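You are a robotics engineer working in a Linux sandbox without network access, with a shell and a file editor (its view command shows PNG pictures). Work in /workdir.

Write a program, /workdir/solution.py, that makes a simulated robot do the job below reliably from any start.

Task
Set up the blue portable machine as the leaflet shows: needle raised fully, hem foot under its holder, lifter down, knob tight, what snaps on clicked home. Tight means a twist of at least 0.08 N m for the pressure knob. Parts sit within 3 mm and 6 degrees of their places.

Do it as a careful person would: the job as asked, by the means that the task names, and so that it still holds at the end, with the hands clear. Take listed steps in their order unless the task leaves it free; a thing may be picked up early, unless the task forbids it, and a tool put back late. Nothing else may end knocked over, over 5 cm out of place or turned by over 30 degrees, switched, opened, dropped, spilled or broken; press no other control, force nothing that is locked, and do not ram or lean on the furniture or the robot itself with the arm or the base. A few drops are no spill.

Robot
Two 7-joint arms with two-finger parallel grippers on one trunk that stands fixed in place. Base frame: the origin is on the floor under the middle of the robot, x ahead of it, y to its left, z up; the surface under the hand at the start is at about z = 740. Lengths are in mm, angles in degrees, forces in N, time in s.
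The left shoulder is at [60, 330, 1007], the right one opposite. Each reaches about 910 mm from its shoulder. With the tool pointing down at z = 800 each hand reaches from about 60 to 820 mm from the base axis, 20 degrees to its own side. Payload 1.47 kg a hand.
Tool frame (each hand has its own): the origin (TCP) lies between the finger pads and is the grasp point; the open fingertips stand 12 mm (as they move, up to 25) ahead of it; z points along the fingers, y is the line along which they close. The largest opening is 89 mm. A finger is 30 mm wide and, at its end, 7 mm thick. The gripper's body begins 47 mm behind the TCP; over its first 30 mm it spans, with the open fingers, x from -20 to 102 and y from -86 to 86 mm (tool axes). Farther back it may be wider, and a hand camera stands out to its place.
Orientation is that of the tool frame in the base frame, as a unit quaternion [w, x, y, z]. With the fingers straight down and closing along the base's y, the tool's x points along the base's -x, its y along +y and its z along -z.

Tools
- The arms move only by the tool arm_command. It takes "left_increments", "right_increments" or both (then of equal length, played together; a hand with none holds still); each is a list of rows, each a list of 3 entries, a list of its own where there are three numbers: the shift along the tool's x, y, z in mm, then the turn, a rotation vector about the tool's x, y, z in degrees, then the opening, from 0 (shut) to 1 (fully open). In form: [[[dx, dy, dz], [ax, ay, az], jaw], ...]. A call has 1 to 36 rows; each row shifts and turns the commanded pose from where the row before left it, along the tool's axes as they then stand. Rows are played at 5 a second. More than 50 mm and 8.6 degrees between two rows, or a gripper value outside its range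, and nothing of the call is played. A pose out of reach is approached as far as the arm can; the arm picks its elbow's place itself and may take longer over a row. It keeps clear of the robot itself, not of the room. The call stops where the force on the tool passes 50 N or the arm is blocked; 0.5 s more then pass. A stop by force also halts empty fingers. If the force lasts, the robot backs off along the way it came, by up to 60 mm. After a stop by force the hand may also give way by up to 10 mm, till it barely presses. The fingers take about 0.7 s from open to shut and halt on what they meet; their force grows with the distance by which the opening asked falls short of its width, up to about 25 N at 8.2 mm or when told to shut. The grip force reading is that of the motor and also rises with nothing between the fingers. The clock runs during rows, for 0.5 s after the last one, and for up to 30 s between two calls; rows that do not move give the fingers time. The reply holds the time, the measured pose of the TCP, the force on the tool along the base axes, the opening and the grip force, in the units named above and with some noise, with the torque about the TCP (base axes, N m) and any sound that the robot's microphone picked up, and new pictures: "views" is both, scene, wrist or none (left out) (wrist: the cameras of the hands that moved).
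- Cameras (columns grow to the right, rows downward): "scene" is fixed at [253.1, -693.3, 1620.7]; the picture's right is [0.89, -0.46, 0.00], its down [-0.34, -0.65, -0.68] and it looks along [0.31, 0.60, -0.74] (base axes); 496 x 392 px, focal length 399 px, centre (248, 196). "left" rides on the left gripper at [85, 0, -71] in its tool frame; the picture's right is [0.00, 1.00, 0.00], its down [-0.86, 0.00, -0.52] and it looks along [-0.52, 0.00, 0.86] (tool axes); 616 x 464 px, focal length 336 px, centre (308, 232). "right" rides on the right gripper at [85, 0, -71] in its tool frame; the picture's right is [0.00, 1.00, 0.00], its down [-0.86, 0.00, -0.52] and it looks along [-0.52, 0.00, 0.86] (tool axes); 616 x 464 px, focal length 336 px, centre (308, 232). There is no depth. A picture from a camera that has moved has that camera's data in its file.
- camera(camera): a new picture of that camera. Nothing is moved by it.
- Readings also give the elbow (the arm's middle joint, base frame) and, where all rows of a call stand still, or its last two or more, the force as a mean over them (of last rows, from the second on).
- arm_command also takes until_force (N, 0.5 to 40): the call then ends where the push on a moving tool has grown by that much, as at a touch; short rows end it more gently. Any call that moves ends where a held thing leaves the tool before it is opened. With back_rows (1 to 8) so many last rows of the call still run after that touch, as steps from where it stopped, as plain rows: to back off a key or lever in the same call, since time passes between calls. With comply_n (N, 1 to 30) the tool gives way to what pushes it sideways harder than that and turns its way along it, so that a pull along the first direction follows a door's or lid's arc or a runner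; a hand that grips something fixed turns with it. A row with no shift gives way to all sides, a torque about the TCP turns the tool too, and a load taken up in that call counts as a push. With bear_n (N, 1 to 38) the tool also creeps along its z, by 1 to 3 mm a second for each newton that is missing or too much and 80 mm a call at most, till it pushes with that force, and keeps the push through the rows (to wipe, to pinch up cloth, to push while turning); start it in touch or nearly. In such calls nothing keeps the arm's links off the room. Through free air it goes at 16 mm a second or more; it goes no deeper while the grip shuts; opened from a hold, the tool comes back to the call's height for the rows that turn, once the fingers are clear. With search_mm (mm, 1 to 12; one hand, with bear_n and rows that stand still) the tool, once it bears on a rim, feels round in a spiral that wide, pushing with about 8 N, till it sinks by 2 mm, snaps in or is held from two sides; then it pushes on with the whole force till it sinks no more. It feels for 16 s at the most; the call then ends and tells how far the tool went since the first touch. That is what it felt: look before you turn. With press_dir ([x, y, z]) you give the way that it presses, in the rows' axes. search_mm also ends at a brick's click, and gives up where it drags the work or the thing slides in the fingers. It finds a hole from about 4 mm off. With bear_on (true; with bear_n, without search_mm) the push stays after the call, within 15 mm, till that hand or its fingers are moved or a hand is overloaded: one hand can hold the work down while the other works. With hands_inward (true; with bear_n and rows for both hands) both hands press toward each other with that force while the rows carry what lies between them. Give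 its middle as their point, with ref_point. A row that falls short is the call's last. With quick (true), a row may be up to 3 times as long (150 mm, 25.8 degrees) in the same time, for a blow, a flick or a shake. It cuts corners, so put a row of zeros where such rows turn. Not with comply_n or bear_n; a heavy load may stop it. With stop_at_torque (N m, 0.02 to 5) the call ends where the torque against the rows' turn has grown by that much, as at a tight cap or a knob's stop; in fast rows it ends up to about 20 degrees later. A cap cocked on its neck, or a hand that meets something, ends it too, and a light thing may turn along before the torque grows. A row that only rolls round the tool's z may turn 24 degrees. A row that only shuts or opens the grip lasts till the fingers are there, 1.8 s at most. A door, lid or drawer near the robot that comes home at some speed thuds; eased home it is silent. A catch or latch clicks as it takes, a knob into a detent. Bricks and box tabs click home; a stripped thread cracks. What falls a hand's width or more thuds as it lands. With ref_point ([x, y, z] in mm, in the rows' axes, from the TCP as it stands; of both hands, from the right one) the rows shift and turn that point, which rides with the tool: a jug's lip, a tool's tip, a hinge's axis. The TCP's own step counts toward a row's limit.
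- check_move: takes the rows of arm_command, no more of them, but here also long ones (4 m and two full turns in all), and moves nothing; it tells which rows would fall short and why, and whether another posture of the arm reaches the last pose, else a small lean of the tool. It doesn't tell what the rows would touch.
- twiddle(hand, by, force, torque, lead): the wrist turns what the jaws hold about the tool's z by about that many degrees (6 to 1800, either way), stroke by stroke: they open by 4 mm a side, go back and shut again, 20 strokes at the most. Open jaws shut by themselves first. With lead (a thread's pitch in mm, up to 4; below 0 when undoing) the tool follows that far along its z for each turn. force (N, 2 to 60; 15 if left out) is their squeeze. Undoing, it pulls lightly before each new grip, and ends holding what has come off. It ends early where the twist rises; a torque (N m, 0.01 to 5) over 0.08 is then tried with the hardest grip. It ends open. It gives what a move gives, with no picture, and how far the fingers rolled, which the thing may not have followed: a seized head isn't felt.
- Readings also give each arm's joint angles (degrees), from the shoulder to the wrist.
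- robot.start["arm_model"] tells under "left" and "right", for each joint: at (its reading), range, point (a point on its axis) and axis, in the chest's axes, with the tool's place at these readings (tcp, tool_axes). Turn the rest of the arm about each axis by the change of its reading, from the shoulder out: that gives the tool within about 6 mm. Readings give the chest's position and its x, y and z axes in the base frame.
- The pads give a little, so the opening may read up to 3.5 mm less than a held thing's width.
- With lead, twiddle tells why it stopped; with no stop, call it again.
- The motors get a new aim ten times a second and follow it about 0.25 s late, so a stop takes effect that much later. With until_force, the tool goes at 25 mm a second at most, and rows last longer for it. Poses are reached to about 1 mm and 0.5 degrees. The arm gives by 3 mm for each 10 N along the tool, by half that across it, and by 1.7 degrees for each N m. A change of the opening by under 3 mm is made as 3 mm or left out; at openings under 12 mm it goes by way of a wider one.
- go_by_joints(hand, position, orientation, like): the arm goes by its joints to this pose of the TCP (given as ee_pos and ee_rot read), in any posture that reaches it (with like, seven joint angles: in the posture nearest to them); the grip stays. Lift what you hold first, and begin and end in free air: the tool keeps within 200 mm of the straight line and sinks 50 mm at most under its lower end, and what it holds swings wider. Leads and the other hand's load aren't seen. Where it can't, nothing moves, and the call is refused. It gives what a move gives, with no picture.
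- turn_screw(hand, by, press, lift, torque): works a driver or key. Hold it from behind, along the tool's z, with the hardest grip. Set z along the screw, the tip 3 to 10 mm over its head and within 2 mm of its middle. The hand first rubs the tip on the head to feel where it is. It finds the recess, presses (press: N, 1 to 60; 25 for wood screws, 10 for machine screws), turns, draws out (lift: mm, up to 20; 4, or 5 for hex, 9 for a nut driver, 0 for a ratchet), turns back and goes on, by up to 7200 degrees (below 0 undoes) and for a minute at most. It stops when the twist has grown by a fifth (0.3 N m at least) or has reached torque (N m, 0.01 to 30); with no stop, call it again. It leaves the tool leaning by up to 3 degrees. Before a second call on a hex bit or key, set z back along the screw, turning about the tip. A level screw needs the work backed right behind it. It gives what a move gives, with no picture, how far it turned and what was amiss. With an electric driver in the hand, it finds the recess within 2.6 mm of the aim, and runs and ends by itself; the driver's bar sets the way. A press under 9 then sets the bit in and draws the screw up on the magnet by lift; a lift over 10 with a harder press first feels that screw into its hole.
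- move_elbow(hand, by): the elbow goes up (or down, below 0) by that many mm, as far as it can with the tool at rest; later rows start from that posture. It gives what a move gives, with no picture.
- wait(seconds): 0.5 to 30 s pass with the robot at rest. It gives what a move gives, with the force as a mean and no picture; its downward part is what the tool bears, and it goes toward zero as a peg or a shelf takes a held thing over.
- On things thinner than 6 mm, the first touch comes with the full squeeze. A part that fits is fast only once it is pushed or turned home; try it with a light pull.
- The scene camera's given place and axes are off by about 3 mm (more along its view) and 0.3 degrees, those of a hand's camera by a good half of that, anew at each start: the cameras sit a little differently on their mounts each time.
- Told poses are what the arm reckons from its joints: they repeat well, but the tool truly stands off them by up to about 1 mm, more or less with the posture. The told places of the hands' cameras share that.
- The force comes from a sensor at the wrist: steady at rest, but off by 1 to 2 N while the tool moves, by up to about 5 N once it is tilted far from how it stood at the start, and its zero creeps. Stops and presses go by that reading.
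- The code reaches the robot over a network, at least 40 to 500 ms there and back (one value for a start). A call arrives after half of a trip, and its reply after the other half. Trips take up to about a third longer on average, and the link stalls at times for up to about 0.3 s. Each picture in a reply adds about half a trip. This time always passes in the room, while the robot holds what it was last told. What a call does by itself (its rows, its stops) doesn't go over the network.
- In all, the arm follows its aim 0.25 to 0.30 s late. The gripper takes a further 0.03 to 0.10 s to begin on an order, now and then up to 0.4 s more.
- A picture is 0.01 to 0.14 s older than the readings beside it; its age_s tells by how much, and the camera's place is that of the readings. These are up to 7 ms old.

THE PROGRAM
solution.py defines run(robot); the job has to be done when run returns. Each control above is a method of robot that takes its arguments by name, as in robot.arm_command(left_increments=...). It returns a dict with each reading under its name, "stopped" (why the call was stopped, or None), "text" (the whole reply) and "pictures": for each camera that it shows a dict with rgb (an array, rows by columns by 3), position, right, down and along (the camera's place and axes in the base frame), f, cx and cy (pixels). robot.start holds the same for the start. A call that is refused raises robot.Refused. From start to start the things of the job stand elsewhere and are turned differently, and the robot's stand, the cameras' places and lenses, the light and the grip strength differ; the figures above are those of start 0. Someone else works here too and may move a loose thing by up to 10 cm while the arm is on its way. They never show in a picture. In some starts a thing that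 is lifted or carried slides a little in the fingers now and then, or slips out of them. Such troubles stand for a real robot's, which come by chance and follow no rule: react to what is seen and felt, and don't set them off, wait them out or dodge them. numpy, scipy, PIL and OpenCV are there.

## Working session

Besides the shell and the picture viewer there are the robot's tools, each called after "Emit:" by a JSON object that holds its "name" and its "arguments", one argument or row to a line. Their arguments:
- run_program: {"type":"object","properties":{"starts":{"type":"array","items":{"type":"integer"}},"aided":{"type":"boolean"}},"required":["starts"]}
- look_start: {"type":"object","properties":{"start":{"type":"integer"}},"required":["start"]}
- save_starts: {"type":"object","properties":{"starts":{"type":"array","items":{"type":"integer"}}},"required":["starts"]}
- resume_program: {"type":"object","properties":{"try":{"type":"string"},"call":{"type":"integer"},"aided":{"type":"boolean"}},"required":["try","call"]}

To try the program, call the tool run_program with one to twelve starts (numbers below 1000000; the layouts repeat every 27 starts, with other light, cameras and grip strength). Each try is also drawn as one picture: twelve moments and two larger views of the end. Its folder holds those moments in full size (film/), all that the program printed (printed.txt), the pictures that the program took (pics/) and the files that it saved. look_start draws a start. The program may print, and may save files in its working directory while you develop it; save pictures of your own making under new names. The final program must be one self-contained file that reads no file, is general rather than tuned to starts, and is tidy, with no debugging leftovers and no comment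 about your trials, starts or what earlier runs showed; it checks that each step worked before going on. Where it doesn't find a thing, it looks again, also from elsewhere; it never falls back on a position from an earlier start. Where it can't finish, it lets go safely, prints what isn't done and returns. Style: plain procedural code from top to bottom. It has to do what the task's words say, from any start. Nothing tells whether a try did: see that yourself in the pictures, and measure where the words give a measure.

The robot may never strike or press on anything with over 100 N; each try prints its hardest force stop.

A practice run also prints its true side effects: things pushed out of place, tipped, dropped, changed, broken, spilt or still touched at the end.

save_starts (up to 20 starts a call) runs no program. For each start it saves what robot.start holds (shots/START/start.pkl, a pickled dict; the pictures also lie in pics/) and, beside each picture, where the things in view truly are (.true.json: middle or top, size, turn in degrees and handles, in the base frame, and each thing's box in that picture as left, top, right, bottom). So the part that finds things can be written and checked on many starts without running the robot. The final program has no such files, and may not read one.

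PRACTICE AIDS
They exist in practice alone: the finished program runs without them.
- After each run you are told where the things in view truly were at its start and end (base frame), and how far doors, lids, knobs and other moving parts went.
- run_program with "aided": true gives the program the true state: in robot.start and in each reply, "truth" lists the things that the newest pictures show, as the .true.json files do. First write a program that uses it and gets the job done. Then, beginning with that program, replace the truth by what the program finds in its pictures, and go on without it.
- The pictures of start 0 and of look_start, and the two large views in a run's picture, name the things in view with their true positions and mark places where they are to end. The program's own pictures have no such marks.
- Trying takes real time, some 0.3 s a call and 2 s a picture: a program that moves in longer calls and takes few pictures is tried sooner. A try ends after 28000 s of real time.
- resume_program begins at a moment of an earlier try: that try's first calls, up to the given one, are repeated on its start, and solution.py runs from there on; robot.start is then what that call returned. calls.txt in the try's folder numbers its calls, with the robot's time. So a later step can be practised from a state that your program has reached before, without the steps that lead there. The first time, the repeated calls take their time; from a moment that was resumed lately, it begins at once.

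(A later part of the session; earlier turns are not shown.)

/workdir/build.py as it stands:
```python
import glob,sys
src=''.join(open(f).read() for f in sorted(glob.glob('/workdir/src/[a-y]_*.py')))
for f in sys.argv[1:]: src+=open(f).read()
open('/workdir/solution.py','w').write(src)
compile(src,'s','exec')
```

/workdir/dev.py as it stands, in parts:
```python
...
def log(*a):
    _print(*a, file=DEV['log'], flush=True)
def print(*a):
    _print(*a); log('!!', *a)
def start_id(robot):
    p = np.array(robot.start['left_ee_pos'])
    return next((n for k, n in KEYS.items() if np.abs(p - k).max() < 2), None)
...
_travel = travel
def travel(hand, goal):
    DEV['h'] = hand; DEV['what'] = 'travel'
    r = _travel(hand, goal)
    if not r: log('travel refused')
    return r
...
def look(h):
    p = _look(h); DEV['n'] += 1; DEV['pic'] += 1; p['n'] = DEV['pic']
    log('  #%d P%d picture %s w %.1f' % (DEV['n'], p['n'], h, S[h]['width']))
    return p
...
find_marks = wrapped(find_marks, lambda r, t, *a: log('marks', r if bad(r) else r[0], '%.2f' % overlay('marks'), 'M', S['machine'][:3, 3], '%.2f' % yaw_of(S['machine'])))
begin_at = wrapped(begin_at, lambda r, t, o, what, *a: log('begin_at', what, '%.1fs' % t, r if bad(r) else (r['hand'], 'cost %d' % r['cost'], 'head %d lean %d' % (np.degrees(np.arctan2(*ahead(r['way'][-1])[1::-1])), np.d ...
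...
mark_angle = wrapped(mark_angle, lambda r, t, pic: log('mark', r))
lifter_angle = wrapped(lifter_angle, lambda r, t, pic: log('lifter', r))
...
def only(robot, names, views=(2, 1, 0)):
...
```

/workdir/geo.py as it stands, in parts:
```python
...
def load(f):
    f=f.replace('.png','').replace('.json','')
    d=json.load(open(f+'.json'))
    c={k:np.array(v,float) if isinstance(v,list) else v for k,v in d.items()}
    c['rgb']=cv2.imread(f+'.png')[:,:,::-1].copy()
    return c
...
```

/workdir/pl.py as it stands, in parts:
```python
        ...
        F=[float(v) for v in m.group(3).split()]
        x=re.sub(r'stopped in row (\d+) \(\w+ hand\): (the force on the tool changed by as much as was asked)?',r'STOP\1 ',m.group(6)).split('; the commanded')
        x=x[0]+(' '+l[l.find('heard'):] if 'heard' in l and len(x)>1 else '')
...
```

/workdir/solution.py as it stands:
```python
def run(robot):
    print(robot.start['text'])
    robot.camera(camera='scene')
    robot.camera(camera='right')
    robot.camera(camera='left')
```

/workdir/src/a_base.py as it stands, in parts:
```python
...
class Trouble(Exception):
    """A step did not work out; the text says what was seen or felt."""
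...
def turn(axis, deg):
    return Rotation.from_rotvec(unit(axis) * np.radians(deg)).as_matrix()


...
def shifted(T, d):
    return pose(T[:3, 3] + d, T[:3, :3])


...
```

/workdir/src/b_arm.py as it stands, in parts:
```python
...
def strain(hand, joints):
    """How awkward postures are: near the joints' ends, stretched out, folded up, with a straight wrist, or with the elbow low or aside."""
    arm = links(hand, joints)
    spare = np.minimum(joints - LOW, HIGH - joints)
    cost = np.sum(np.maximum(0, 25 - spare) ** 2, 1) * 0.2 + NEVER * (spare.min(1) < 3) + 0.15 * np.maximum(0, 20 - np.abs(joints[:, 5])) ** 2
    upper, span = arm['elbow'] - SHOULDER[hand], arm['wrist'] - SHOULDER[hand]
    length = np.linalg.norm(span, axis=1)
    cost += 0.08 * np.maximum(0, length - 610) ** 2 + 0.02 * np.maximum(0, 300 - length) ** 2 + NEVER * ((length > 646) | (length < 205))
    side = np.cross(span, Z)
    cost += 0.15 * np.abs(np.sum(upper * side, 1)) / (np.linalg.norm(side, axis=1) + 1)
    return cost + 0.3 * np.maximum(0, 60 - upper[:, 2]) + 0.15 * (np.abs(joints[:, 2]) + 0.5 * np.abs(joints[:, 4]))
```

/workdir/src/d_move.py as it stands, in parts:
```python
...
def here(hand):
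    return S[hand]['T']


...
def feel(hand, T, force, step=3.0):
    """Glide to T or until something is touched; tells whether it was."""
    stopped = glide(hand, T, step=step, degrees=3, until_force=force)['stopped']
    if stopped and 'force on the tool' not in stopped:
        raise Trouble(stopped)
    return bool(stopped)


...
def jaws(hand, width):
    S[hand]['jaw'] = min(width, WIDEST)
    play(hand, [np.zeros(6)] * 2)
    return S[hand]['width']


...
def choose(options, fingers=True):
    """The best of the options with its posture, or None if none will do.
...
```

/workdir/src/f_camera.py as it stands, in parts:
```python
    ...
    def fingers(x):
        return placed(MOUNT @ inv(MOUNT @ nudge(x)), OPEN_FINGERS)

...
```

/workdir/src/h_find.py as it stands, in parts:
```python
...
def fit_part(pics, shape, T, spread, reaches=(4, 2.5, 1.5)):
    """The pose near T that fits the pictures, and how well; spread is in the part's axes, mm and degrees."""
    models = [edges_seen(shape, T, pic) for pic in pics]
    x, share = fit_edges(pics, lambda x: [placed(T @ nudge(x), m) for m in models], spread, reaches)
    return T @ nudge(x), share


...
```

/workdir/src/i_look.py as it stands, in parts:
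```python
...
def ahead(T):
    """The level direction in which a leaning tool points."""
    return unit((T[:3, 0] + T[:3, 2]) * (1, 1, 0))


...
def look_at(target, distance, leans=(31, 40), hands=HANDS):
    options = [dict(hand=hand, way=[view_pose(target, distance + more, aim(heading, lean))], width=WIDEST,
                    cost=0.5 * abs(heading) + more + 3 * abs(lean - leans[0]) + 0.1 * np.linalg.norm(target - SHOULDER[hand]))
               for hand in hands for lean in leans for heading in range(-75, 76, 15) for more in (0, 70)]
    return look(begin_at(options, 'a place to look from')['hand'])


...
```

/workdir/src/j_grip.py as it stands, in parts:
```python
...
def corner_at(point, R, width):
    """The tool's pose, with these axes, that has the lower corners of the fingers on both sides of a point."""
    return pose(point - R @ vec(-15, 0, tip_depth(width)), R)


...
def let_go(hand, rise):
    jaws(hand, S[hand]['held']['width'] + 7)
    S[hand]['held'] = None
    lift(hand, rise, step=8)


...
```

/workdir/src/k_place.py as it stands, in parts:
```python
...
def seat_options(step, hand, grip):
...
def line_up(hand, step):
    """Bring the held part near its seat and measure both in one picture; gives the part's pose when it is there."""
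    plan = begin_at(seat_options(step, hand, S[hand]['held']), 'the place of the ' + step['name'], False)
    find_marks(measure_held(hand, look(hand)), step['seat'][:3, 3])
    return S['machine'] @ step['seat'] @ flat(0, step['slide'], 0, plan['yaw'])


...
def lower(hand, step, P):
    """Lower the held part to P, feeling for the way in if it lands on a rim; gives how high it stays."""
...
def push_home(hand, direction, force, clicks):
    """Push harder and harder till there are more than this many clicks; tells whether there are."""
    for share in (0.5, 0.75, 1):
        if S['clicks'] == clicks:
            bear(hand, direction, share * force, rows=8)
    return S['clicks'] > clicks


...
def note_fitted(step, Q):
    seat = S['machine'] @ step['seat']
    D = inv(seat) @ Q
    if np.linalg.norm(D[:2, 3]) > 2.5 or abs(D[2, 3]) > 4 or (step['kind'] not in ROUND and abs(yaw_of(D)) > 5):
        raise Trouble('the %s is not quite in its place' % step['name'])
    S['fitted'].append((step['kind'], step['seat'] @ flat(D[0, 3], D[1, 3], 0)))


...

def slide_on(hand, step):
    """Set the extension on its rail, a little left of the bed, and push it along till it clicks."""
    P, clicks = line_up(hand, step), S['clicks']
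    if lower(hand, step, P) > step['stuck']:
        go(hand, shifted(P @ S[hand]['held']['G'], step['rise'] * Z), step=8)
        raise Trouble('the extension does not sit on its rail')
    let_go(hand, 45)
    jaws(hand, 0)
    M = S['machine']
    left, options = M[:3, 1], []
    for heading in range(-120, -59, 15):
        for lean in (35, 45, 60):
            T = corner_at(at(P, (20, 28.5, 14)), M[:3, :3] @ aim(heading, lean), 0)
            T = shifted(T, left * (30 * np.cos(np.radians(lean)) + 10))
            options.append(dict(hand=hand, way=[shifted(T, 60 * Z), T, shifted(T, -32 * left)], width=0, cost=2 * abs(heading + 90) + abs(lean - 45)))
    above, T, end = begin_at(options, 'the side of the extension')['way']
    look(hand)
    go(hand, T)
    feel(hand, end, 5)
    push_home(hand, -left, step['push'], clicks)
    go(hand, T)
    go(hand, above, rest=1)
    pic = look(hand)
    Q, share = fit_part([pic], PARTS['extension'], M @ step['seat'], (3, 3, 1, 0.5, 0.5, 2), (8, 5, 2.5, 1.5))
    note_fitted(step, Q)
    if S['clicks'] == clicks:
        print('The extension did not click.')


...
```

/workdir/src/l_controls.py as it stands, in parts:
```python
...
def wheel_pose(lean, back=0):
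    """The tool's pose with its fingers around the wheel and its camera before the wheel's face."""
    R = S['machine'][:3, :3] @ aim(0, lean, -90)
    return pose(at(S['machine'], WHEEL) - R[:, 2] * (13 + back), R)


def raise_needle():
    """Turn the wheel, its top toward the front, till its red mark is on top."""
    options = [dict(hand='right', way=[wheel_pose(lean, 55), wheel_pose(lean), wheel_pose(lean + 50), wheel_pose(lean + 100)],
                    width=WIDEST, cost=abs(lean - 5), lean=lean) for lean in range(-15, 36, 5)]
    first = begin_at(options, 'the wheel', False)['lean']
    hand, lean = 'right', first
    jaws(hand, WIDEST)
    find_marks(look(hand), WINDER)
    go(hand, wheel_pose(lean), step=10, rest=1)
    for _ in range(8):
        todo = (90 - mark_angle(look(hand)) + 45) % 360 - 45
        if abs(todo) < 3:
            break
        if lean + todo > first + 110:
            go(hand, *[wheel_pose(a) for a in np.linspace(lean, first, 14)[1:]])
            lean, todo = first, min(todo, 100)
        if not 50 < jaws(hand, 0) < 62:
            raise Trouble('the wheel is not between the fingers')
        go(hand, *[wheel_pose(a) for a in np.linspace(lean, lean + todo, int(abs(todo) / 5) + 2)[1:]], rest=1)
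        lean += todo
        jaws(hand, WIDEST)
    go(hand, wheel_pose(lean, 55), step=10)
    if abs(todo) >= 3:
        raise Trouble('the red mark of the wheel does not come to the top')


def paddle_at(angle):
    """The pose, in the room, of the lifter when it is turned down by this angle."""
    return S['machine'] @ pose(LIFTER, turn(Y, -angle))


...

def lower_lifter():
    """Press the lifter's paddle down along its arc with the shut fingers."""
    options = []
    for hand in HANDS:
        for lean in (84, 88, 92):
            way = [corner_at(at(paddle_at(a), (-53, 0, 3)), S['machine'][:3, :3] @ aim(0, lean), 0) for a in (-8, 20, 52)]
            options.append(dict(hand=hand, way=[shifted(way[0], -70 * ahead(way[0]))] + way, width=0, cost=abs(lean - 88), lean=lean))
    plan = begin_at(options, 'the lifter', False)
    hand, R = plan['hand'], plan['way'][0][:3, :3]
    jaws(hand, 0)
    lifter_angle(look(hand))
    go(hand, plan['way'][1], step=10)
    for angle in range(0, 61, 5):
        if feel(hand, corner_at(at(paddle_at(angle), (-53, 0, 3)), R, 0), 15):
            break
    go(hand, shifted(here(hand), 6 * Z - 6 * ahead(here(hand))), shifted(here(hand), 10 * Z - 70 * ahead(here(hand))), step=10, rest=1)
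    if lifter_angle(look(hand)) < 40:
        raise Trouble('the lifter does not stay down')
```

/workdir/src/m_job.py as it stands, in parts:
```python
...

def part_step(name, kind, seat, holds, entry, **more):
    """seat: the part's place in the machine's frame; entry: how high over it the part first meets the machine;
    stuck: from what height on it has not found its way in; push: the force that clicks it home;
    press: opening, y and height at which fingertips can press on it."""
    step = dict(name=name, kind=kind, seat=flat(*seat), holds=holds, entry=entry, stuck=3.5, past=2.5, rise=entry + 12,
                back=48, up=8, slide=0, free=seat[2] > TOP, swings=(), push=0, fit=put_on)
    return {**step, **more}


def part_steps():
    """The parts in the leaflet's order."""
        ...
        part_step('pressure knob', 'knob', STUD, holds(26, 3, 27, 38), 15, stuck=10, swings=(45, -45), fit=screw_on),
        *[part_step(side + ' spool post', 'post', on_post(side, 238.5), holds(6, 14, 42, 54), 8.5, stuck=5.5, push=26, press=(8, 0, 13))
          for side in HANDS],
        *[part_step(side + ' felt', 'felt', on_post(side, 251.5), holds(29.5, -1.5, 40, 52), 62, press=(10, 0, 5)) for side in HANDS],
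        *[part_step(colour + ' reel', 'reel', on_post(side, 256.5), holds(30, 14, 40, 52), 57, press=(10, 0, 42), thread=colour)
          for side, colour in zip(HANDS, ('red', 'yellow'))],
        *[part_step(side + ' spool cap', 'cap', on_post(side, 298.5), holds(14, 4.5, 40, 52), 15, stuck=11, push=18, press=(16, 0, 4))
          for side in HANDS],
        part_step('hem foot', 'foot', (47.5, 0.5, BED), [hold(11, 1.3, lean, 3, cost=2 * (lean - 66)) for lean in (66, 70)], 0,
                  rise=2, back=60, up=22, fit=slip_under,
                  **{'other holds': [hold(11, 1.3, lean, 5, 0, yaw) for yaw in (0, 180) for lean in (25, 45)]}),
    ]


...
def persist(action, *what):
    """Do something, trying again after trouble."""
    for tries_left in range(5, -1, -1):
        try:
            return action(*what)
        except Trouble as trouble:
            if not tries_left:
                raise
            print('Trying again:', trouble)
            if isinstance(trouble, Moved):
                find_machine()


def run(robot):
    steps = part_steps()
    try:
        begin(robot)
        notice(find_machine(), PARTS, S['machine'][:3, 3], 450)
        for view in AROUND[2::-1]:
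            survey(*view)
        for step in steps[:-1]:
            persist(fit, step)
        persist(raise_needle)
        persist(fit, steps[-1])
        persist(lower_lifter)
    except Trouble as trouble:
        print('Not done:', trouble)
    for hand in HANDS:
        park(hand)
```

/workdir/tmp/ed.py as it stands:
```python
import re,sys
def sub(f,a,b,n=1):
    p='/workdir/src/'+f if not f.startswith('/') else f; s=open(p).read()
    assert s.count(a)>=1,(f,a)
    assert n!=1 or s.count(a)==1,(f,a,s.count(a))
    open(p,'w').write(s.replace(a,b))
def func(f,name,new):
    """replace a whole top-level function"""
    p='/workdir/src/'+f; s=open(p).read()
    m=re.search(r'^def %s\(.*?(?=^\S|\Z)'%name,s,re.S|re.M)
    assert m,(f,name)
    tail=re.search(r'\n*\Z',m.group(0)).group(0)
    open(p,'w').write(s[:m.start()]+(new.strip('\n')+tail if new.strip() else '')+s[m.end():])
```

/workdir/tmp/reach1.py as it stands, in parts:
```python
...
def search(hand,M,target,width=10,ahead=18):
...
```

```bash
cd /workdir && cat > tmp/t.py <<'E'
import sys; sys.path.insert(0,'/workdir/tmp')
from ed import *
func('l_controls.py','raise_needle','''
def raise_needle():
    """Turn the wheel stroke by stroke, its top toward the front, till its red mark is on top."""
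    hand, stroke = 'right', 35
    options = [dict(hand=hand, way=[wheel_pose(lean, 55), wheel_pose(lean), wheel_pose(lean + stroke)], width=WIDEST, cost=0, lean=lean)
               for lean in range(-10, 66, 5)]
    first = lean = begin_at(options, 'the wheel', False)['lean']
    jaws(hand, WIDEST)
    find_marks(look(hand), WINDER)
    go(hand, wheel_pose(lean), step=10, rest=1)

    def roll_to(end):
        go(hand, *[wheel_pose(a) for a in np.linspace(lean, end, int(abs(end - lean) / 5) + 2)[1:]], rest=1)
        return end

    for _ in range(10):
        todo = (90 - mark_angle(look(hand)) + 90) % 360 - 90
        if abs(todo) < 3:
            break
        if not first - 8 < lean + todo < first + stroke + 4:
            lean = roll_to(first if todo > 0 else first + stroke)
        if not 50 < jaws(hand, 0) < 62:
            jaws(hand, WIDEST)
            break
        lean = roll_to(np.clip(lean + todo, first - 8, first + stroke + 4))
        jaws(hand, WIDEST)
    go(hand, wheel_pose(lean, 55), step=10)
    if abs(todo) >= 3:
        raise Trouble('the red mark of the wheel does not come to the top')
''')
func('l_controls.py','lower_lifter','''
def lower_lifter():
    """Press the lifter's paddle down along its arc with the shut fingers."""
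    options = []
    for hand in HANDS:
        for lean in (84, 88, 92):
            way = [corner_at(at(paddle_at(a), (-53, 0, 3)), S['machine'][:3, :3] @ aim(0, lean), 0) for a in (-8, 20, 48)]
            options.append(dict(hand=hand, way=[shifted(way[0], -70 * ahead(way[0]))] + way, width=0, cost=abs(lean - 88)))
    plan = begin_at(options, 'the lifter', False)
    hand, R = plan['hand'], plan['way'][0][:3, :3]
    jaws(hand, WIDEST)
    if lifter_angle(look(hand)) > 43:
        return
    jaws(hand, 0)
    go(hand, plan['way'][1], step=10)
    for angle in range(0, 49, 8):
        if feel(hand, corner_at(at(paddle_at(angle), (-53, 0, 3)), R, 0), 15):
            break
    go(hand, shifted(here(hand), 4 * Z - 6 * ahead(here(hand))), shifted(here(hand), 10 * Z - 40 * ahead(here(hand))), plan['way'][0], step=10)
    jaws(hand, WIDEST)
    if lifter_angle(look(hand)) <= 43:
        raise Trouble('the lifter does not stay down')
''')
func('k_place.py','slide_on','''
def push_along(step):
    """Push the extension along its rail with the side of the shut fingers till it clicks."""
    M, clicks, options = S['machine'], S['clicks'], []
    left = M[:3, 1]
    for hand in HANDS:
        for lean in (0, 15, 30):
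            for tilt in (20, 30, 40):
                R = M[:3, :3] @ turn(X, -tilt) @ aim(0, lean)
                T = shifted(corner_at(at(M @ step['seat'], (10, 28.5, 16)), R, 0), 8 * left)
                clear = shifted(T, (step['slide'] + 12) * left)
                options.append(dict(hand=hand, way=[shifted(clear, 60 * Z), clear, T], width=0, cost=lean + abs(tilt - 30)))
    plan = begin_at(options, 'the side of the extension', False)
    hand, (above, clear, T) = plan['hand'], plan['way']
    jaws(hand, 0)
    go(hand, clear, step=12)
    feel(hand, shifted(T, -6 * left), 5)
    push_home(hand, -left, step['push'], clicks)
    go(hand, clear, above, step=12)
    jaws(hand, WIDEST)
    Q, share = fit_part([look(hand)], PARTS['extension'], M @ step['seat'], (3, 3, 1, 0.5, 0.5, 2), (8, 5, 2.5, 1.5))
    note_fitted(step, Q)
    if S['clicks'] == clicks:
        print('The extension did not click.')


def slide_on(hand, step):
    """Set the extension on its rail, a little left of the bed, and push it home."""
    P = line_up(hand, step)
    if lower(hand, step, P) > step['stuck']:
        go(hand, shifted(P @ S[hand]['held']['G'], step['rise'] * Z), step=8)
        raise Trouble('the extension does not sit on its rail')
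    let_go(hand, 45)
    S['things'].append(dict(kind='extension', T=P, score=1, close=True, red=0, yellow=0))
    try:
        push_along(step)
    finally:
        S['things'].pop()
''')
sub('m_job.py',"cost=2 * (lean - 66)) for lean in (66, 70)]","cost=5 * abs(lean - 68)) for lean in (68, 70)]")
sub('/workdir/dev.py','''    r = _travel(hand, goal)
''','''    if not hasattr(S['robot'], 'spied'):
        rb = S['robot']; g = rb.go_by_joints
        class Spy:
            spied = True
            def __getattr__(self, k): return getattr(rb, k)
            def go_by_joints(self, **k):
                q0 = S[k['hand']]['joints']
                try: r = g(**k)
                except rb.Refused as e:
                    log('   refused', q0.round().tolist(), np.round(k['like']).tolist(), str(e)[:300]); raise
                q = np.array(r[k['hand'] + '_joint angles'])
                if np.abs(q - k['like']).max() > 6: log('   OTHER POSTURE', q0.round().tolist(), np.round(k['like']).tolist(), q.round().tolist())
                return r
        S['robot'] = Spy()
    r = _travel(hand, goal)
''')
E
python3 tmp/t.py; cat > tmp/t2.py <<'E'
import sys; sys.path.insert(0,'/workdir')
from dv import *
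for run in ('014_start7/state_0016.pkl','014_start15/state_0016.pkl','014_start13/state_0014.pkl'):
    S.update(pickle.load(open('runs/'+run,'rb')));S['trays']=[vec(*t['T'][:2,3],740) for t in S['things'] if t['T'][2,3]>742.5]
    import dv
    def ba(options,what,fingers=True):
        p=choose(options,fingers); print(what,p and (p['hand'],round(p['cost']),p.get('lean'),p['joints'].round(),p['way'][-1][:3,2])); raise Trouble()
    dv.begin_at=ba
    st=part_steps()
    for f,a in ((raise_needle,()),(lower_lifter,()),(push_along,(st[3],))):
        try: f(*a)
        except Trouble: pass
    for hand in HANDS:
        for g in st[-1]['holds']:
            p=choose(seat_options(st[-1],hand,g),False); print('seat',hand,p and (p['cost'],p['joints'].round()))
E
python3 tmp/t2.py
```

```text
the wheel ('right', 10, -5, array([ 7., 30.,  1., 71.,  0., 84., 98.]), array([ 0.5 , -0.  , -0.87]))
the lifter ('left', 71, None, array([  19.,   30.,   41.,  133., -130.,   93.,  150.]), array([ 1.  , -0.  ,  0.03]))
the side of the extension ('left', 10, None, array([  4.,  33.,   0.,  95.,  37.,  56., -18.]), array([-0.  , -0.5 , -0.87]))
seat left (np.float64(64.84835824021866), array([ 49.,  43.,   3., 123.,  56., -61., -14.]))
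seat left (np.float64(47.83900987558897), array([ 54.,  44.,  -3., 123.,  56., -61., -10.]))
seat right (np.float64(70.09493954103368), array([ 57.,  50.,   2., 105.,  70., -58., -26.]))
seat right (np.float64(55.472538664143514), array([ 62.,  51.,  -5., 106.,  70., -57., -22.]))
the wheel ('right', 75, 5, array([ 67.,  52., -79.,  75.,  51.,  86.,  86.]), array([ 0.64,  0.  , -0.77]))
the lifter ('right', 66, None, array([  63.,   35.,    1.,  112., -114.,   78.,  150.]), array([1.  , 0.  , 0.03]))
the side of the extension ('left', 11, None, array([-15.,  34.,   6.,  92.,  30.,  63., -26.]), array([ 0.  , -0.5 , -0.87]))
seat left (np.float64(103.53422032499597), array([ 33.,  35.,  -3., 145.,  30., -68.,   2.]))
seat left (np.float64(98.88302691652108), array([ 38.,  38.,  -8., 145.,  30., -70.,   6.]))
seat right (np.float64(87.77996064544843), array([ 53.,  46.,   6.,  89., -99.,  54., 130.]))
seat right (np.float64(82.58454384187189), array([  42.,   48.,   22.,   90., -109.,   64.,  130.]))
the wheel ('right', 85, 5, array([-127.,  -63.,   90.,   67.,   66.,   95.,   74.]), array([ 0.64, -0.  , -0.77]))
the lifter ('right', 62, None, array([  45.,   25.,    7.,  125., -125.,   72.,  154.]), array([ 1.  , -0.  , -0.03]))
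the side of the extension ('left', 9, None, array([  0.,  43.,  -1.,  79.,  35.,  64., -18.]), array([-0.  , -0.5 , -0.87]))
seat left (np.float64(84.06923638278411), array([ 59.,  44., -20., 126.,  44., -50.,   2.]))
seat left (np.float64(67.17914744794561), array([  20.,   24.,   12.,  126., -136.,   48.,  154.]))
seat right (np.float64(82.9364056500753), array([ 57.,  60.,  -0.,  80.,  79., -52., -42.]))
seat right (np.float64(63.16053267390427), array([  52.,   39.,   -7.,  101., -110.,   45.,  142.]))
```

```bash
cd /workdir && cat > tmp/t.py <<'E'
import sys; sys.path.insert(0,'/workdir/tmp')
from ed import *
sub('b_arm.py','''    return cost + 0.3 * np.maximum(0, 60 - upper[:, 2]) + 0.15''','''    cost += 0.3 * np.maximum(0, 60 - upper[:, 2]) + np.maximum(0, np.abs(joints[:, 0]) - 90)
    return cost + 0.15''')
sub('m_job.py','for tries_left in range(5, -1, -1):','for tries_left in range(TRIES - 1, -1, -1):')
sub('m_job.py','def part_step(','TRIES = 6\n\n\ndef part_step(')
E
python3 tmp/t.py; cat > x4.py <<'E'
TRIES = 2
def run(robot):
    n = start_id(robot)
    A = ['bobbin case', 'wound bobbin', 'hook cover', 'bed extension']
    B = ['raise_needle', 'hem foot', 'lower_lifter']
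    C = ['empty bobbin', 'pressure knob']
    D = ['left spool post', 'left felt', 'red reel', 'left spool cap']
    only(robot, *{6: (A, (2, 0)), 12: (A[2:], (2,)), 7: (B, (0,)), 15: (B, (0,)), 2: (C, (0,)), 13: (D, (1,))}[n])
E
python3 build.py dev.py x4.py
```

```text
(no output)
```

Emit:
{"name": "run_program", "arguments": {
  "starts": [6,12,7,15,2,13]
}}

```text
start 6: the program ran to its end; ended at 661 s after 411 calls; force stops 0; side effects: none; picture: runs/016_start6/film.png
truly, at the start (base frame, mm): bobbin case middle [564.0, 325.0, 750.0], turned -82.0 degrees; wound bobbin middle [564.0, 255.0, 750.0], turned -82.0 degrees; bed extension middle [426.0, -125.0, 765.0], turned 164.0 degrees; rolled hem foot middle [489.0, 316.0, 758.0], turned -82.0 degrees; spool felt middle [442.0, -397.0, 754.0], turned -70.0 degrees; cotton reel middle [559.0, -353.0, 765.0], turned -70.0 degrees; spool felt middle [465.0, -458.0, 754.0], turned -70.0 degrees; cotton reel middle [582.0, -414.0, 765.0], turned -70.0 degrees; hook cover middle [421.0, 35.0, 746.0], turned 2.0 degrees; unwound bobbin middle [504.0, 246.0, 750.0], turned -82.0 degrees; pressure knob middle [618.0, 245.0, 752.0], turned -82.0 degrees; spool post middle [616.0, -332.0, 784.0], turned -70.0 degrees; spool cap middle [500.0, -375.0, 751.0], turned -70.0 degrees; spool post middle [633.0, -379.0, 784.0], turned -70.0 degrees; spool cap middle [523.0, -436.0, 751.0], turned -70.0 degrees; foot lifter middle [611.0, -27.0, 890.0], turned to 0.1 degrees (shut 0.0, open 50.0)
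truly, at the end (base frame, mm): bobbin case middle [593.0, 35.0, 785.0], turned -171.0 degrees; wound bobbin middle [593.0, 34.0, 788.0], turned -38.0 degrees; bed extension middle [626.0, 124.0, 777.0], turned -90.0 degrees; spool felt middle [442.0, -397.0, 754.0], turned -70.0 degrees; cotton reel middle [559.0, -353.0, 765.0], turned -70.0 degrees; spool felt middle [465.0, -458.0, 754.0], turned -70.0 degrees; cotton reel middle [582.0, -414.0, 765.0], turned -70.0 degrees; hook cover middle [462.0, 75.0, 746.0], turned -50.0 degrees; unwound bobbin middle [504.0, 246.0, 750.0], turned -82.0 degrees; pressure knob middle [618.0, 245.0, 752.0], turned -82.0 degrees; spool post middle [616.0, -332.0, 784.0], turned -70.0 degrees; spool cap middle [500.0, -375.0, 751.0], turned -70.0 degrees; spool post middle [633.0, -379.0, 784.0], turned -70.0 degrees; spool cap middle [523.0, -436.0, 751.0], turned -70.0 degrees; balance wheel middle [648.0, -239.0, 926.0], turned to -0.0 degrees (shut 0.0, open 200.0); foot lifter middle [611.0, -27.0, 890.0], turned to 0.2 degrees (shut 0.0, open 50.0)
truly, parts that move: foot lifter turns from 0 (shut) to 50 (open) degrees: 0.1 at the start, 0.1 to 0.2 on the way, 0.2 at the end; balance wheel turns from 0 (shut) to 200 (open) degrees: -0 at the start, -0 to -0 on the way, -0 at the end; needle rod slides from -1 (shut) to 21 (open) mm: -0 at the start, -0 to -0 on the way, -0 at the end; foot holder slides from 0 (shut) to 9 (open) mm: 0 at the start, 0 to 0 on the way, 0 at the end
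Trying again: the bobbin case is not where it was seen
Trying again: the hook cover cannot be gripped as it has to be
Not done: hook cover the hook cover cannot be gripped as it has to be
Trying again: no arm reaches the side of the extension
Not done: bed extension the bed extension is not to be seen

start 12: the program ran to its end; ended at 362 s after 229 calls; force stops 0; side effects: portable tipped; portable cover is still touched; portable table is still touched; picture: runs/016_start12/film.png
truly, at the start (base frame, mm): bobbin case middle [600.0, 289.0, 750.0], turned -88.0 degrees; wound bobbin middle [592.0, 218.0, 750.0], turned -88.0 degrees; bed extension middle [445.0, -29.0, 765.0], turned 114.0 degrees; rolled hem foot middle [524.0, 287.0, 758.0], turned -88.0 degrees; spool felt middle [600.0, -366.0, 754.0], turned -92.0 degrees; cotton reel middle [725.0, -371.0, 765.0], turned -92.0 degrees; spool felt middle [597.0, -431.0, 754.0], turned -92.0 degrees; cotton reel middle [722.0, -436.0, 765.0], turned -92.0 degrees; hook cover middle [423.0, 200.0, 746.0], turned -123.0 degrees; unwound bobbin middle [532.0, 216.0, 750.0], turned -88.0 degrees; pressure knob middle [645.0, 203.0, 752.0], turned -88.0 degrees; spool post middle [785.0, -373.0, 784.0], turned -92.0 degrees; spool cap middle [662.0, -368.0, 751.0], turned -92.0 degrees; spool post middle [783.0, -423.0, 784.0], turned -92.0 degrees; spool cap middle [659.0, -433.0, 751.0], turned -92.0 degrees; foot lifter middle [611.0, -27.0, 890.0], turned to 0.1 degrees (shut 0.0, open 50.0)
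truly, at the end (base frame, mm): bobbin case middle [600.0, 290.0, 750.0], turned -88.0 degrees; wound bobbin middle [592.0, 219.0, 750.0], turned -88.0 degrees; bed extension middle [458.0, 313.0, 1099.0], turned -90.0 degrees; rolled hem foot middle [524.0, 288.0, 758.0], turned -88.0 degrees; spool felt middle [600.0, -366.0, 754.0], turned -92.0 degrees; cotton reel middle [725.0, -371.0, 765.0], turned -92.0 degrees; spool felt middle [597.0, -431.0, 754.0], turned -92.0 degrees; cotton reel middle [722.0, -436.0, 765.0], turned -92.0 degrees; hook cover middle [438.0, -290.0, 1103.0], turned -90.0 degrees; unwound bobbin middle [532.0, 217.0, 750.0], turned -88.0 degrees; spool post middle [785.0, -373.0, 784.0], turned -92.0 degrees; spool cap middle [662.0, -368.0, 751.0], turned -92.0 degrees; spool post middle [783.0, -423.0, 784.0], turned -92.0 degrees; spool cap middle [659.0, -433.0, 751.0], turned -92.0 degrees; hook parts tray middle [611.0, 255.0, 748.0], turned -88.0 degrees
truly, parts that move: foot lifter turns from 0 (shut) to 50 (open) degrees: 0.1 at the start, 0.1 to 0.5 on the way, 0.5 at the end; balance wheel turns from 0 (shut) to 200 (open) degrees: -0 at the start, -0 to -0 on the way, -0 at the end; needle rod slides from -1 (shut) to 21 (open) mm: -0 at the start, -0 to -0 on the way, -0 at the end; foot holder slides from 0 (shut) to 9 (open) mm: 0.1 at the start, 0.1 to 0.1 on the way, 0.1 at the end
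Trying again: the hook cover does not show in its place
Not done: hook cover the hook cover is not to be seen
Trying again: no arm reaches the place of the bed extension
Not done: bed extension no arm reaches the place of the bed extension

start 7: the program ran to its end; ended at 106 s after 78 calls; force stops 0; side effects: portable foot is still touched; picture: runs/016_start7/film.png
truly, at the start (base frame, mm): bobbin case middle [533.0, 311.0, 750.0], turned -109.0 degrees; wound bobbin middle [501.0, 248.0, 750.0], turned -109.0 degrees; bed extension middle [390.0, -143.0, 765.0], turned -151.0 degrees; rolled hem foot middle [462.0, 336.0, 758.0], turned -109.0 degrees; spool felt middle [555.0, -400.0, 754.0], turned -70.0 degrees; cotton reel middle [673.0, -358.0, 765.0], turned -70.0 degrees; spool felt middle [577.0, -462.0, 754.0], turned -70.0 degrees; cotton reel middle [694.0, -419.0, 765.0], turned -70.0 degrees; hook cover middle [437.0, 117.0, 746.0], turned -99.0 degrees; unwound bobbin middle [444.0, 267.0, 750.0], turned -109.0 degrees; pressure knob middle [545.0, 215.0, 752.0], turned -109.0 degrees; spool post middle [729.0, -338.0, 784.0], turned -70.0 degrees; spool cap middle [613.0, -379.0, 751.0], turned -70.0 degrees; spool post middle [746.0, -385.0, 784.0], turned -70.0 degrees; spool cap middle [635.0, -441.0, 751.0], turned -70.0 degrees; foot lifter middle [611.0, -27.0, 890.0], turned to 0.1 degrees (shut 0.0, open 50.0)
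truly, at the end (base frame, mm): bobbin case middle [533.0, 311.0, 750.0], turned -109.0 degrees; wound bobbin middle [501.0, 248.0, 750.0], turned -109.0 degrees; bed extension middle [390.0, -143.0, 765.0], turned -151.0 degrees; rolled hem foot middle [445.0, 313.0, 1101.0], turned 90.0 degrees; spool felt middle [555.0, -400.0, 754.0], turned -70.0 degrees; cotton reel middle [673.0, -358.0, 765.0], turned -70.0 degrees; spool felt middle [577.0, -462.0, 754.0], turned -70.0 degrees; cotton reel middle [694.0, -419.0, 765.0], turned -70.0 degrees; hook cover middle [437.0, 117.0, 746.0], turned -99.0 degrees; unwound bobbin middle [444.0, 267.0, 750.0], turned -109.0 degrees; pressure knob middle [545.0, 215.0, 752.0], turned -109.0 degrees; spool post middle [729.0, -338.0, 784.0], turned -70.0 degrees; spool cap middle [613.0, -379.0, 751.0], turned -70.0 degrees; spool post middle [746.0, -385.0, 784.0], turned -70.0 degrees; spool cap middle [635.0, -441.0, 751.0], turned -70.0 degrees; balance wheel middle [647.0, -239.0, 926.0], turned to 100.3 degrees (shut 0.0, open 200.0)
truly, parts that move: foot lifter turns from 0 (shut) to 50 (open) degrees: 0.1 at the start, 0.1 to 0.3 on the way, 0.3 at the end; balance wheel turns from 0 (shut) to 200 (open) degrees: -0 at the start, -0 to 105.8 on the way, 100.3 at the end
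Trying again: stopped (left hand): the arm was blocked; the commanded pose is now the measured one
Not done: hem foot no arm reaches the place of the hem foot

start 15: the program ran to its end; ended at 176 s after 126 calls; force stops 0; side effects: portable foot is still touched; picture: runs/016_start15/film.png
truly, at the start (base frame, mm): bobbin case middle [512.0, 460.0, 750.0], turned -79.0 degrees; wound bobbin middle [515.0, 389.0, 750.0], turned -79.0 degrees; bed extension middle [443.0, 189.0, 765.0], turned 142.0 degrees; rolled hem foot middle [438.0, 447.0, 758.0], turned -79.0 degrees; spool felt middle [477.0, -171.0, 754.0], turned -82.0 degrees; cotton reel middle [601.0, -155.0, 765.0], turned -82.0 degrees; spool felt middle [485.0, -236.0, 754.0], turned -82.0 degrees; cotton reel middle [609.0, -219.0, 765.0], turned -82.0 degrees; hook cover middle [637.0, 476.0, 757.0], turned -161.0 degrees; unwound bobbin middle [456.0, 378.0, 750.0], turned -79.0 degrees; pressure knob middle [570.0, 382.0, 752.0], turned -79.0 degrees; spool post middle [660.0, -147.0, 784.0], turned -82.0 degrees; spool cap middle [538.0, -163.0, 751.0], turned -82.0 degrees; spool post middle [667.0, -196.0, 784.0], turned -82.0 degrees; spool cap middle [547.0, -228.0, 751.0], turned -82.0 degrees; balance wheel middle [648.0, -89.0, 926.0], turned to -0.0 degrees (shut 0.0, open 200.0)
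truly, at the end (base frame, mm): bobbin case middle [512.0, 460.0, 750.0], turned -79.0 degrees; wound bobbin middle [515.0, 389.0, 750.0], turned -79.0 degrees; bed extension middle [443.0, 189.0, 765.0], turned 142.0 degrees; rolled hem foot middle [438.0, 314.0, 1143.0], turned -90.0 degrees; spool felt middle [477.0, -171.0, 754.0], turned -82.0 degrees; cotton reel middle [601.0, -155.0, 765.0], turned -82.0 degrees; spool felt middle [485.0, -236.0, 754.0], turned -82.0 degrees; cotton reel middle [609.0, -219.0, 765.0], turned -82.0 degrees; hook cover middle [637.0, 476.0, 757.0], turned -161.0 degrees; unwound bobbin middle [456.0, 378.0, 750.0], turned -79.0 degrees; pressure knob middle [570.0, 382.0, 752.0], turned -79.0 degrees; spool post middle [660.0, -147.0, 784.0], turned -82.0 degrees; spool cap middle [538.0, -163.0, 751.0], turned -82.0 degrees; spool post middle [667.0, -196.0, 784.0], turned -82.0 degrees; spool cap middle [547.0, -228.0, 751.0], turned -82.0 degrees; balance wheel middle [648.0, -89.0, 926.0], turned to 104.8 degrees (shut 0.0, open 200.0)
truly, parts that move: balance wheel turns from 0 (shut) to 200 (open) degrees: -0 at the start, -0 to 109.6 on the way, 104.8 at the end; foot lifter turns from 0 (shut) to 50 (open) degrees: 0.1 at the start, 0.1 to 0.3 on the way, 0.3 at the end
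Trying again: the hem foot does not stay where it was seen
Not done: hem foot no arm reaches the place of the hem foot

start 2: the program ran to its end; ended at 402 s after 206 calls; force stops 0; side effects: none; picture: runs/016_start2/film.png
truly, at the start (base frame, mm): bobbin case middle [539.0, 267.0, 750.0], turned -56.0 degrees; wound bobbin middle [569.0, 203.0, 750.0], turned -56.0 degrees; bed extension middle [396.0, -153.0, 765.0], turned 109.0 degrees; rolled hem foot middle [475.0, 225.0, 758.0], turned -56.0 degrees; spool felt middle [529.0, -337.0, 754.0], turned -94.0 degrees; cotton reel middle [654.0, -346.0, 765.0], turned -94.0 degrees; spool felt middle [525.0, -402.0, 754.0], turned -94.0 degrees; cotton reel middle [649.0, -411.0, 765.0], turned -94.0 degrees; hook cover middle [421.0, 286.0, 752.0], turned 68.0 degrees; unwound bobbin middle [520.0, 169.0, 750.0], turned -56.0 degrees; pressure knob middle [622.0, 218.0, 752.0], turned -56.0 degrees; spool post middle [714.0, -350.0, 784.0], turned -94.0 degrees; spool cap middle [591.0, -341.0, 751.0], turned -94.0 degrees; spool post middle [710.0, -400.0, 784.0], turned -94.0 degrees; spool cap middle [587.0, -406.0, 751.0], turned -94.0 degrees; foot lifter middle [611.0, -77.0, 890.0], turned to 0.1 degrees (shut 0.0, open 50.0)
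truly, at the end (base frame, mm): wound bobbin middle [569.0, 203.0, 750.0], turned -56.0 degrees; bed extension middle [396.0, -153.0, 765.0], turned 109.0 degrees; spool felt middle [529.0, -337.0, 754.0], turned -94.0 degrees; cotton reel middle [654.0, -346.0, 765.0], turned -94.0 degrees; spool felt middle [525.0, -402.0, 754.0], turned -94.0 degrees; cotton reel middle [649.0, -411.0, 765.0], turned -94.0 degrees; unwound bobbin middle [643.0, -235.0, 986.0], turned -97.0 degrees; pressure knob middle [650.0, -11.0, 992.0], turned -37.0 degrees; spool post middle [714.0, -350.0, 784.0], turned -94.0 degrees; spool cap middle [591.0, -341.0, 751.0], turned -94.0 degrees; spool post middle [710.0, -400.0, 784.0], turned -94.0 degrees; spool cap middle [587.0, -406.0, 751.0], turned -94.0 degrees; balance wheel middle [648.0, -289.0, 926.0], turned to -0.0 degrees (shut 0.0, open 200.0); foot lifter middle [611.0, -77.0, 890.0], turned to 0.3 degrees (shut 0.0, open 50.0); portable machine middle [627.0, -96.0, 866.0], turned -90.0 degrees; hook parts tray middle [567.0, 243.0, 748.0], turned -56.0 degrees
truly, parts that move: foot lifter turns from 0 (shut) to 50 (open) degrees: 0.1 at the start, 0.1 to 0.3 on the way, 0.3 at the end; balance wheel turns from 0 (shut) to 200 (open) degrees: -0 at the start, -0 to -0 on the way, -0 at the end
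Trying again: the pressure knob is not quite in its place
Not done: pressure knob the pressure knob is not to be seen

start 13: the program ran to its end; ended at 118 s after 90 calls; force stops 0; side effects: portable pin1 is still touched; picture: runs/016_start13/film.png
truly, at the start (base frame, mm): bobbin case middle [666.0, 360.0, 750.0], turned -93.0 degrees; wound bobbin middle [653.0, 290.0, 750.0], turned -93.0 degrees; bed extension middle [472.0, 3.0, 765.0], turned -73.0 degrees; rolled hem foot middle [591.0, 365.0, 758.0], turned -93.0 degrees; spool felt middle [542.0, -288.0, 754.0], turned -77.0 degrees; cotton reel middle [664.0, -260.0, 765.0], turned -77.0 degrees; spool felt middle [557.0, -352.0, 754.0], turned -77.0 degrees; cotton reel middle [678.0, -323.0, 765.0], turned -77.0 degrees; hook cover middle [544.0, 273.0, 756.0], turned 84.0 degrees; unwound bobbin middle [593.0, 294.0, 750.0], turned -93.0 degrees; pressure knob middle [704.0, 271.0, 752.0], turned -93.0 degrees; spool post middle [722.0, -246.0, 784.0], turned -77.0 degrees; spool cap middle [602.0, -274.0, 751.0], turned -77.0 degrees; spool post middle [733.0, -295.0, 784.0], turned -77.0 degrees; spool cap middle [617.0, -338.0, 751.0], turned -77.0 degrees; balance wheel middle [698.0, -190.0, 926.0], turned to -0.0 degrees (shut 0.0, open 200.0)
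truly, at the end (base frame, mm): bobbin case middle [666.0, 360.0, 750.0], turned -93.0 degrees; wound bobbin middle [653.0, 290.0, 750.0], turned -93.0 degrees; bed extension middle [472.0, 3.0, 765.0], turned -73.0 degrees; rolled hem foot middle [591.0, 365.0, 758.0], turned -93.0 degrees; spool felt middle [542.0, -288.0, 754.0], turned -77.0 degrees; cotton reel middle [664.0, -260.0, 765.0], turned -77.0 degrees; spool felt middle [557.0, -352.0, 754.0], turned -77.0 degrees; cotton reel middle [678.0, -324.0, 765.0], turned -77.0 degrees; hook cover middle [544.0, 273.0, 756.0], turned 84.0 degrees; unwound bobbin middle [593.0, 294.0, 750.0], turned -93.0 degrees; pressure knob middle [704.0, 271.0, 752.0], turned -93.0 degrees; spool cap middle [602.0, -275.0, 751.0], turned -77.0 degrees; spool post middle [595.0, -332.0, 1238.0], turned -83.0 degrees; spool cap middle [617.0, -338.0, 751.0], turned -77.0 degrees; balance wheel middle [698.0, -190.0, 926.0], turned to -0.0 degrees (shut 0.0, open 200.0); foot lifter middle [661.0, 23.0, 890.0], turned to 0.1 degrees (shut 0.0, open 50.0)
truly, parts that move: balance wheel turns from 0 (shut) to 200 (open) degrees: -0 at the start, -0 to -0 on the way, -0 at the end; foot lifter turns from 0 (shut) to 50 (open) degrees: 0.1 at the start, 0.1 to 0.1 on the way, 0.1 at the end
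Trying again: no arm reaches the place of the left spool post
Not done: left spool post no arm reaches the place of the left spool post
Traceback (most recent call last):
  File "solution.py", line 1740, in only
    for hand in HANDS: park(hand)
                       ~~~~^^^^^^
  File "solution.py", line 562, in park
    raise Trouble('the %s arm does not get back to its rest' % hand)
<run_path>.Trouble: the right arm does not get back to its rest
```

```bash
cd /workdir && cat > lg.py <<'E'
"""python3 lg.py 16.12 [from to]  - short log; with a range of calls, the full lines"""
import sys,re
a,b=sys.argv[1].split('.');L=open('runs/%03d_start%s/log.txt'%(int(a),b)).read().split('\n')
lo,hi=(int(sys.argv[2]),int(sys.argv[3])) if len(sys.argv)>3 else (None,None)
n=0
for l in L:
    m=re.match(r'  #(\d+)',l)
    if m: n=int(m.group(1))
    l=l.replace('; the commanded pose now lies on the row\'s line, as far along as the tool got','').replace('the force on the tool changed by as much as was asked','touch')
    l=re.sub(r'(\d)\.0\b',r'\1',re.sub(r' +',' ',l)).replace('[ ','[').replace(' ]',']')
    if lo is not None:
        if lo<=n<=hi: print(l[:230])
    elif l.startswith(('mount','cast')) or 'a place to look from' in l: pass
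    elif not m or re.search('heard|blocked|leant|passed|left the|short|slid',l): print(l[:170] if m else '%d %s'%(n,l[:150]))
E
python3 lg.py 16.12 | tail -n +4
```

```text
15 ===== fit hook cover call 15 t 24 cpu 9
18 travel refused
20 begin_at the hook cover 0.6s ('right', 'cost 164', 'head -33 lean 52', [78, 49, -7, 77, -46, 77, 126])
23 notice 1.2s bobbin(532,214,744|0 0.99 ) cover(423,198,740|-33 0.81)
23 locate cover [423.5 198.3 740. 0. -0. -33.4] 0.86 
26 locate cover [423.6 198.3 740. 0. -0. -33.3] 0.81 
36 begin_at the place of the hook cover 0.1s ('right', 'cost 23', 'head 0 lean 52', [33, 19, 12, 124, -100, 37, 130])
38 held moved [0.7 0.1 0.2 0. -0. -0.2] 0.88
38 marks [-0.6 -0.6 0.3 0.2] 0.89 M [593.1 34.6 740.3] 0.10
41 held moved [-0. 0.1 -0.1 0. -0. -0.] 0.94
46 lowered to 0.2966334285629273
 #57 t88 r [589.6 22.2 828.7] F [-12.3 -9.7 31.8] tz -0.13 w 6 bear_n=32 heard: snap
58 pressed, high 1.1474712439372752
61 inspect 0.10
61 !! Trying again: the hook cover does not show in its place
 #62 t92 r [527.4 28.2 863.1] F [-3.4 1.9 -4.9] tz -0.09 w 6 travel heard: pop
67 notice 3.2s bobbin(533,217,746|0 0.93 ) bobbin(593,219,745|0 0.92 red) foot(524,286,759|2 0.77) case(599,289,749|0 0.75) knob(645,204,744|0 0.67)
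71 notice 3.2s cap(659,-432,746|0 0.88) felt(600,-366,747|0 0.87) cap(661,-368,749|0 0.86) reel(721,-435,746|0 0.86 yellow) reel(723,-370,748|0 0.82 red)
75 notice 3.3s bobbin(532,215,745|0 0.97 ) extension(446,-28,740|-156 0.94) bobbin(592,217,745|0 0.93 red)
78 notice 2.2s case(605,151,744|0 0.45)
82 notice 2.2s post(783,-422,747|0 0.97) reel(725,-370,746|0 0.89 red) reel(723,-434,746|0 0.83 yellow) cap(663,-367,746|0 0.79) cap(661,-431,747|0 0.77)
87 notice 3.4s bobbin(532,216,745|0 0.93 ) bobbin(591,219,745|0 0.93 red) foot(523,287,757|3 0.83)
91 travel refused
92 travel refused
93 travel refused
93 travel refused
94 travel refused
97 notice 3.2s felt(600,-368,749|0 0.80)
101 notice 3.4s bobbin(593,219,745|0 0.92 red) knob(646,204,744|0 0.65) case(602,293,745|0 0.44)
105 notice 3.4s post(782,-423,747|0 0.96) post(784,-373,748|0 0.95) reel(722,-435,745|0 0.82 yellow) reel(725,-371,746|0 0.82 red)
108 notice 3.3s felt(598,-431,750|0 0.80) cap(657,-434,748|0 0.80) felt(600,-365,749|0 0.77) cap(660,-370,746|0 0.74)
112 notice 4.2s bobbin(593,219,745|0 0.95 red) bobbin(533,217,745|0 0.92 ) case(600,289,745|0 0.79) foot(525,287,758|3 0.72) knob(645,204,745|0 0.66)
116 notice 4.3s post(784,-372,746|0 0.96) post(783,-422,746|0 0.95) cap(661,-366,748|0 0.91) reel(721,-434,746|0 0.86 yellow) felt(599,-367,746|0 0.85) ca
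120 notice 4.5s bobbin(532,215,745|0 0.99 ) bobbin(591,217,746|0 0.99 red) extension(445,-28,740|-156 0.87) foot(523,286,756|0 0.62) case(599,288,743|0 0.
124 notice 2.9s bobbin(594,218,744|0 0.87 red) knob(646,203,743|0 0.69) case(605,152,744|0 0.43)
128 notice 2.6s reel(726,-369,746|0 0.82 red)
133 notice 4.1s bobbin(532,216,745|0 0.94 ) foot(524,286,756|3 0.83)
139 travel refused
142 travel refused
145 notice 4.2s 
149 notice 4.3s case(599,287,741|0 0.91)
153 notice 4.3s post(783,-373,749|0 0.97) post(782,-422,748|0 0.96) reel(722,-435,745|0 0.60 yellow) reel(725,-370,744|0 0.42 red)
156 notice 4.5s felt(600,-366,750|0 0.82) cap(656,-434,749|0 0.81) felt(597,-431,752|0 0.80) cap(658,-370,748|0 0.75)
156 !! Not done: hook cover the hook cover is not to be seen
156 ===== fit bed extension call 156 t 291 cpu 89
158 begin_at the bed extension 0.3s ('left', 'cost 418', 'head 23 lean 24', [65, 8, -9, 119, -30, 52, 99])
161 notice 1.0s extension(446,-28,740|-156 0.96)
161 locate extension [446. -28.7 740. -0. 0. -156.2] 0.89 
164 locate extension [446.1 -28.4 740. 0. 0. -156.3] 0.89 
176 held moved [0.2 0.2 -0.5 -0. 0.1 -0.3] 0.75
177 begin_at a bare place on the table 0.1s ('left', 'cost 77', 'head -159 lean 24', [38, 39, 7, 84, 19, 69, -125])
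179 held moved [0.2 0.1 -0.1 -0. 0. 0.1] 0.86
184 begin_at the bed extension 0.3s ('left', 'cost 122', 'head 19 lean 39', [64, 24, 9, 103, -49, 66, 118])
187 notice 0.9s extension(434,-124,741|20 0.97)
187 locate extension [434.2 -124.8 740. 0. -0. 20.1] 0.81 
190 locate extension [434.5 -124.4 740. 0. -0. 20.1] 0.89 
201 travel refused
201 begin_at the place of the bed extension 0.9s no arm reaches the place of the bed extension
201 !! Trying again: no arm reaches the place of the bed extension
201 begin_at the place of the bed extension 0.0s no arm reaches the place of the bed extension
201 !! Not done: bed extension no arm reaches the place of the bed extension
202 
```

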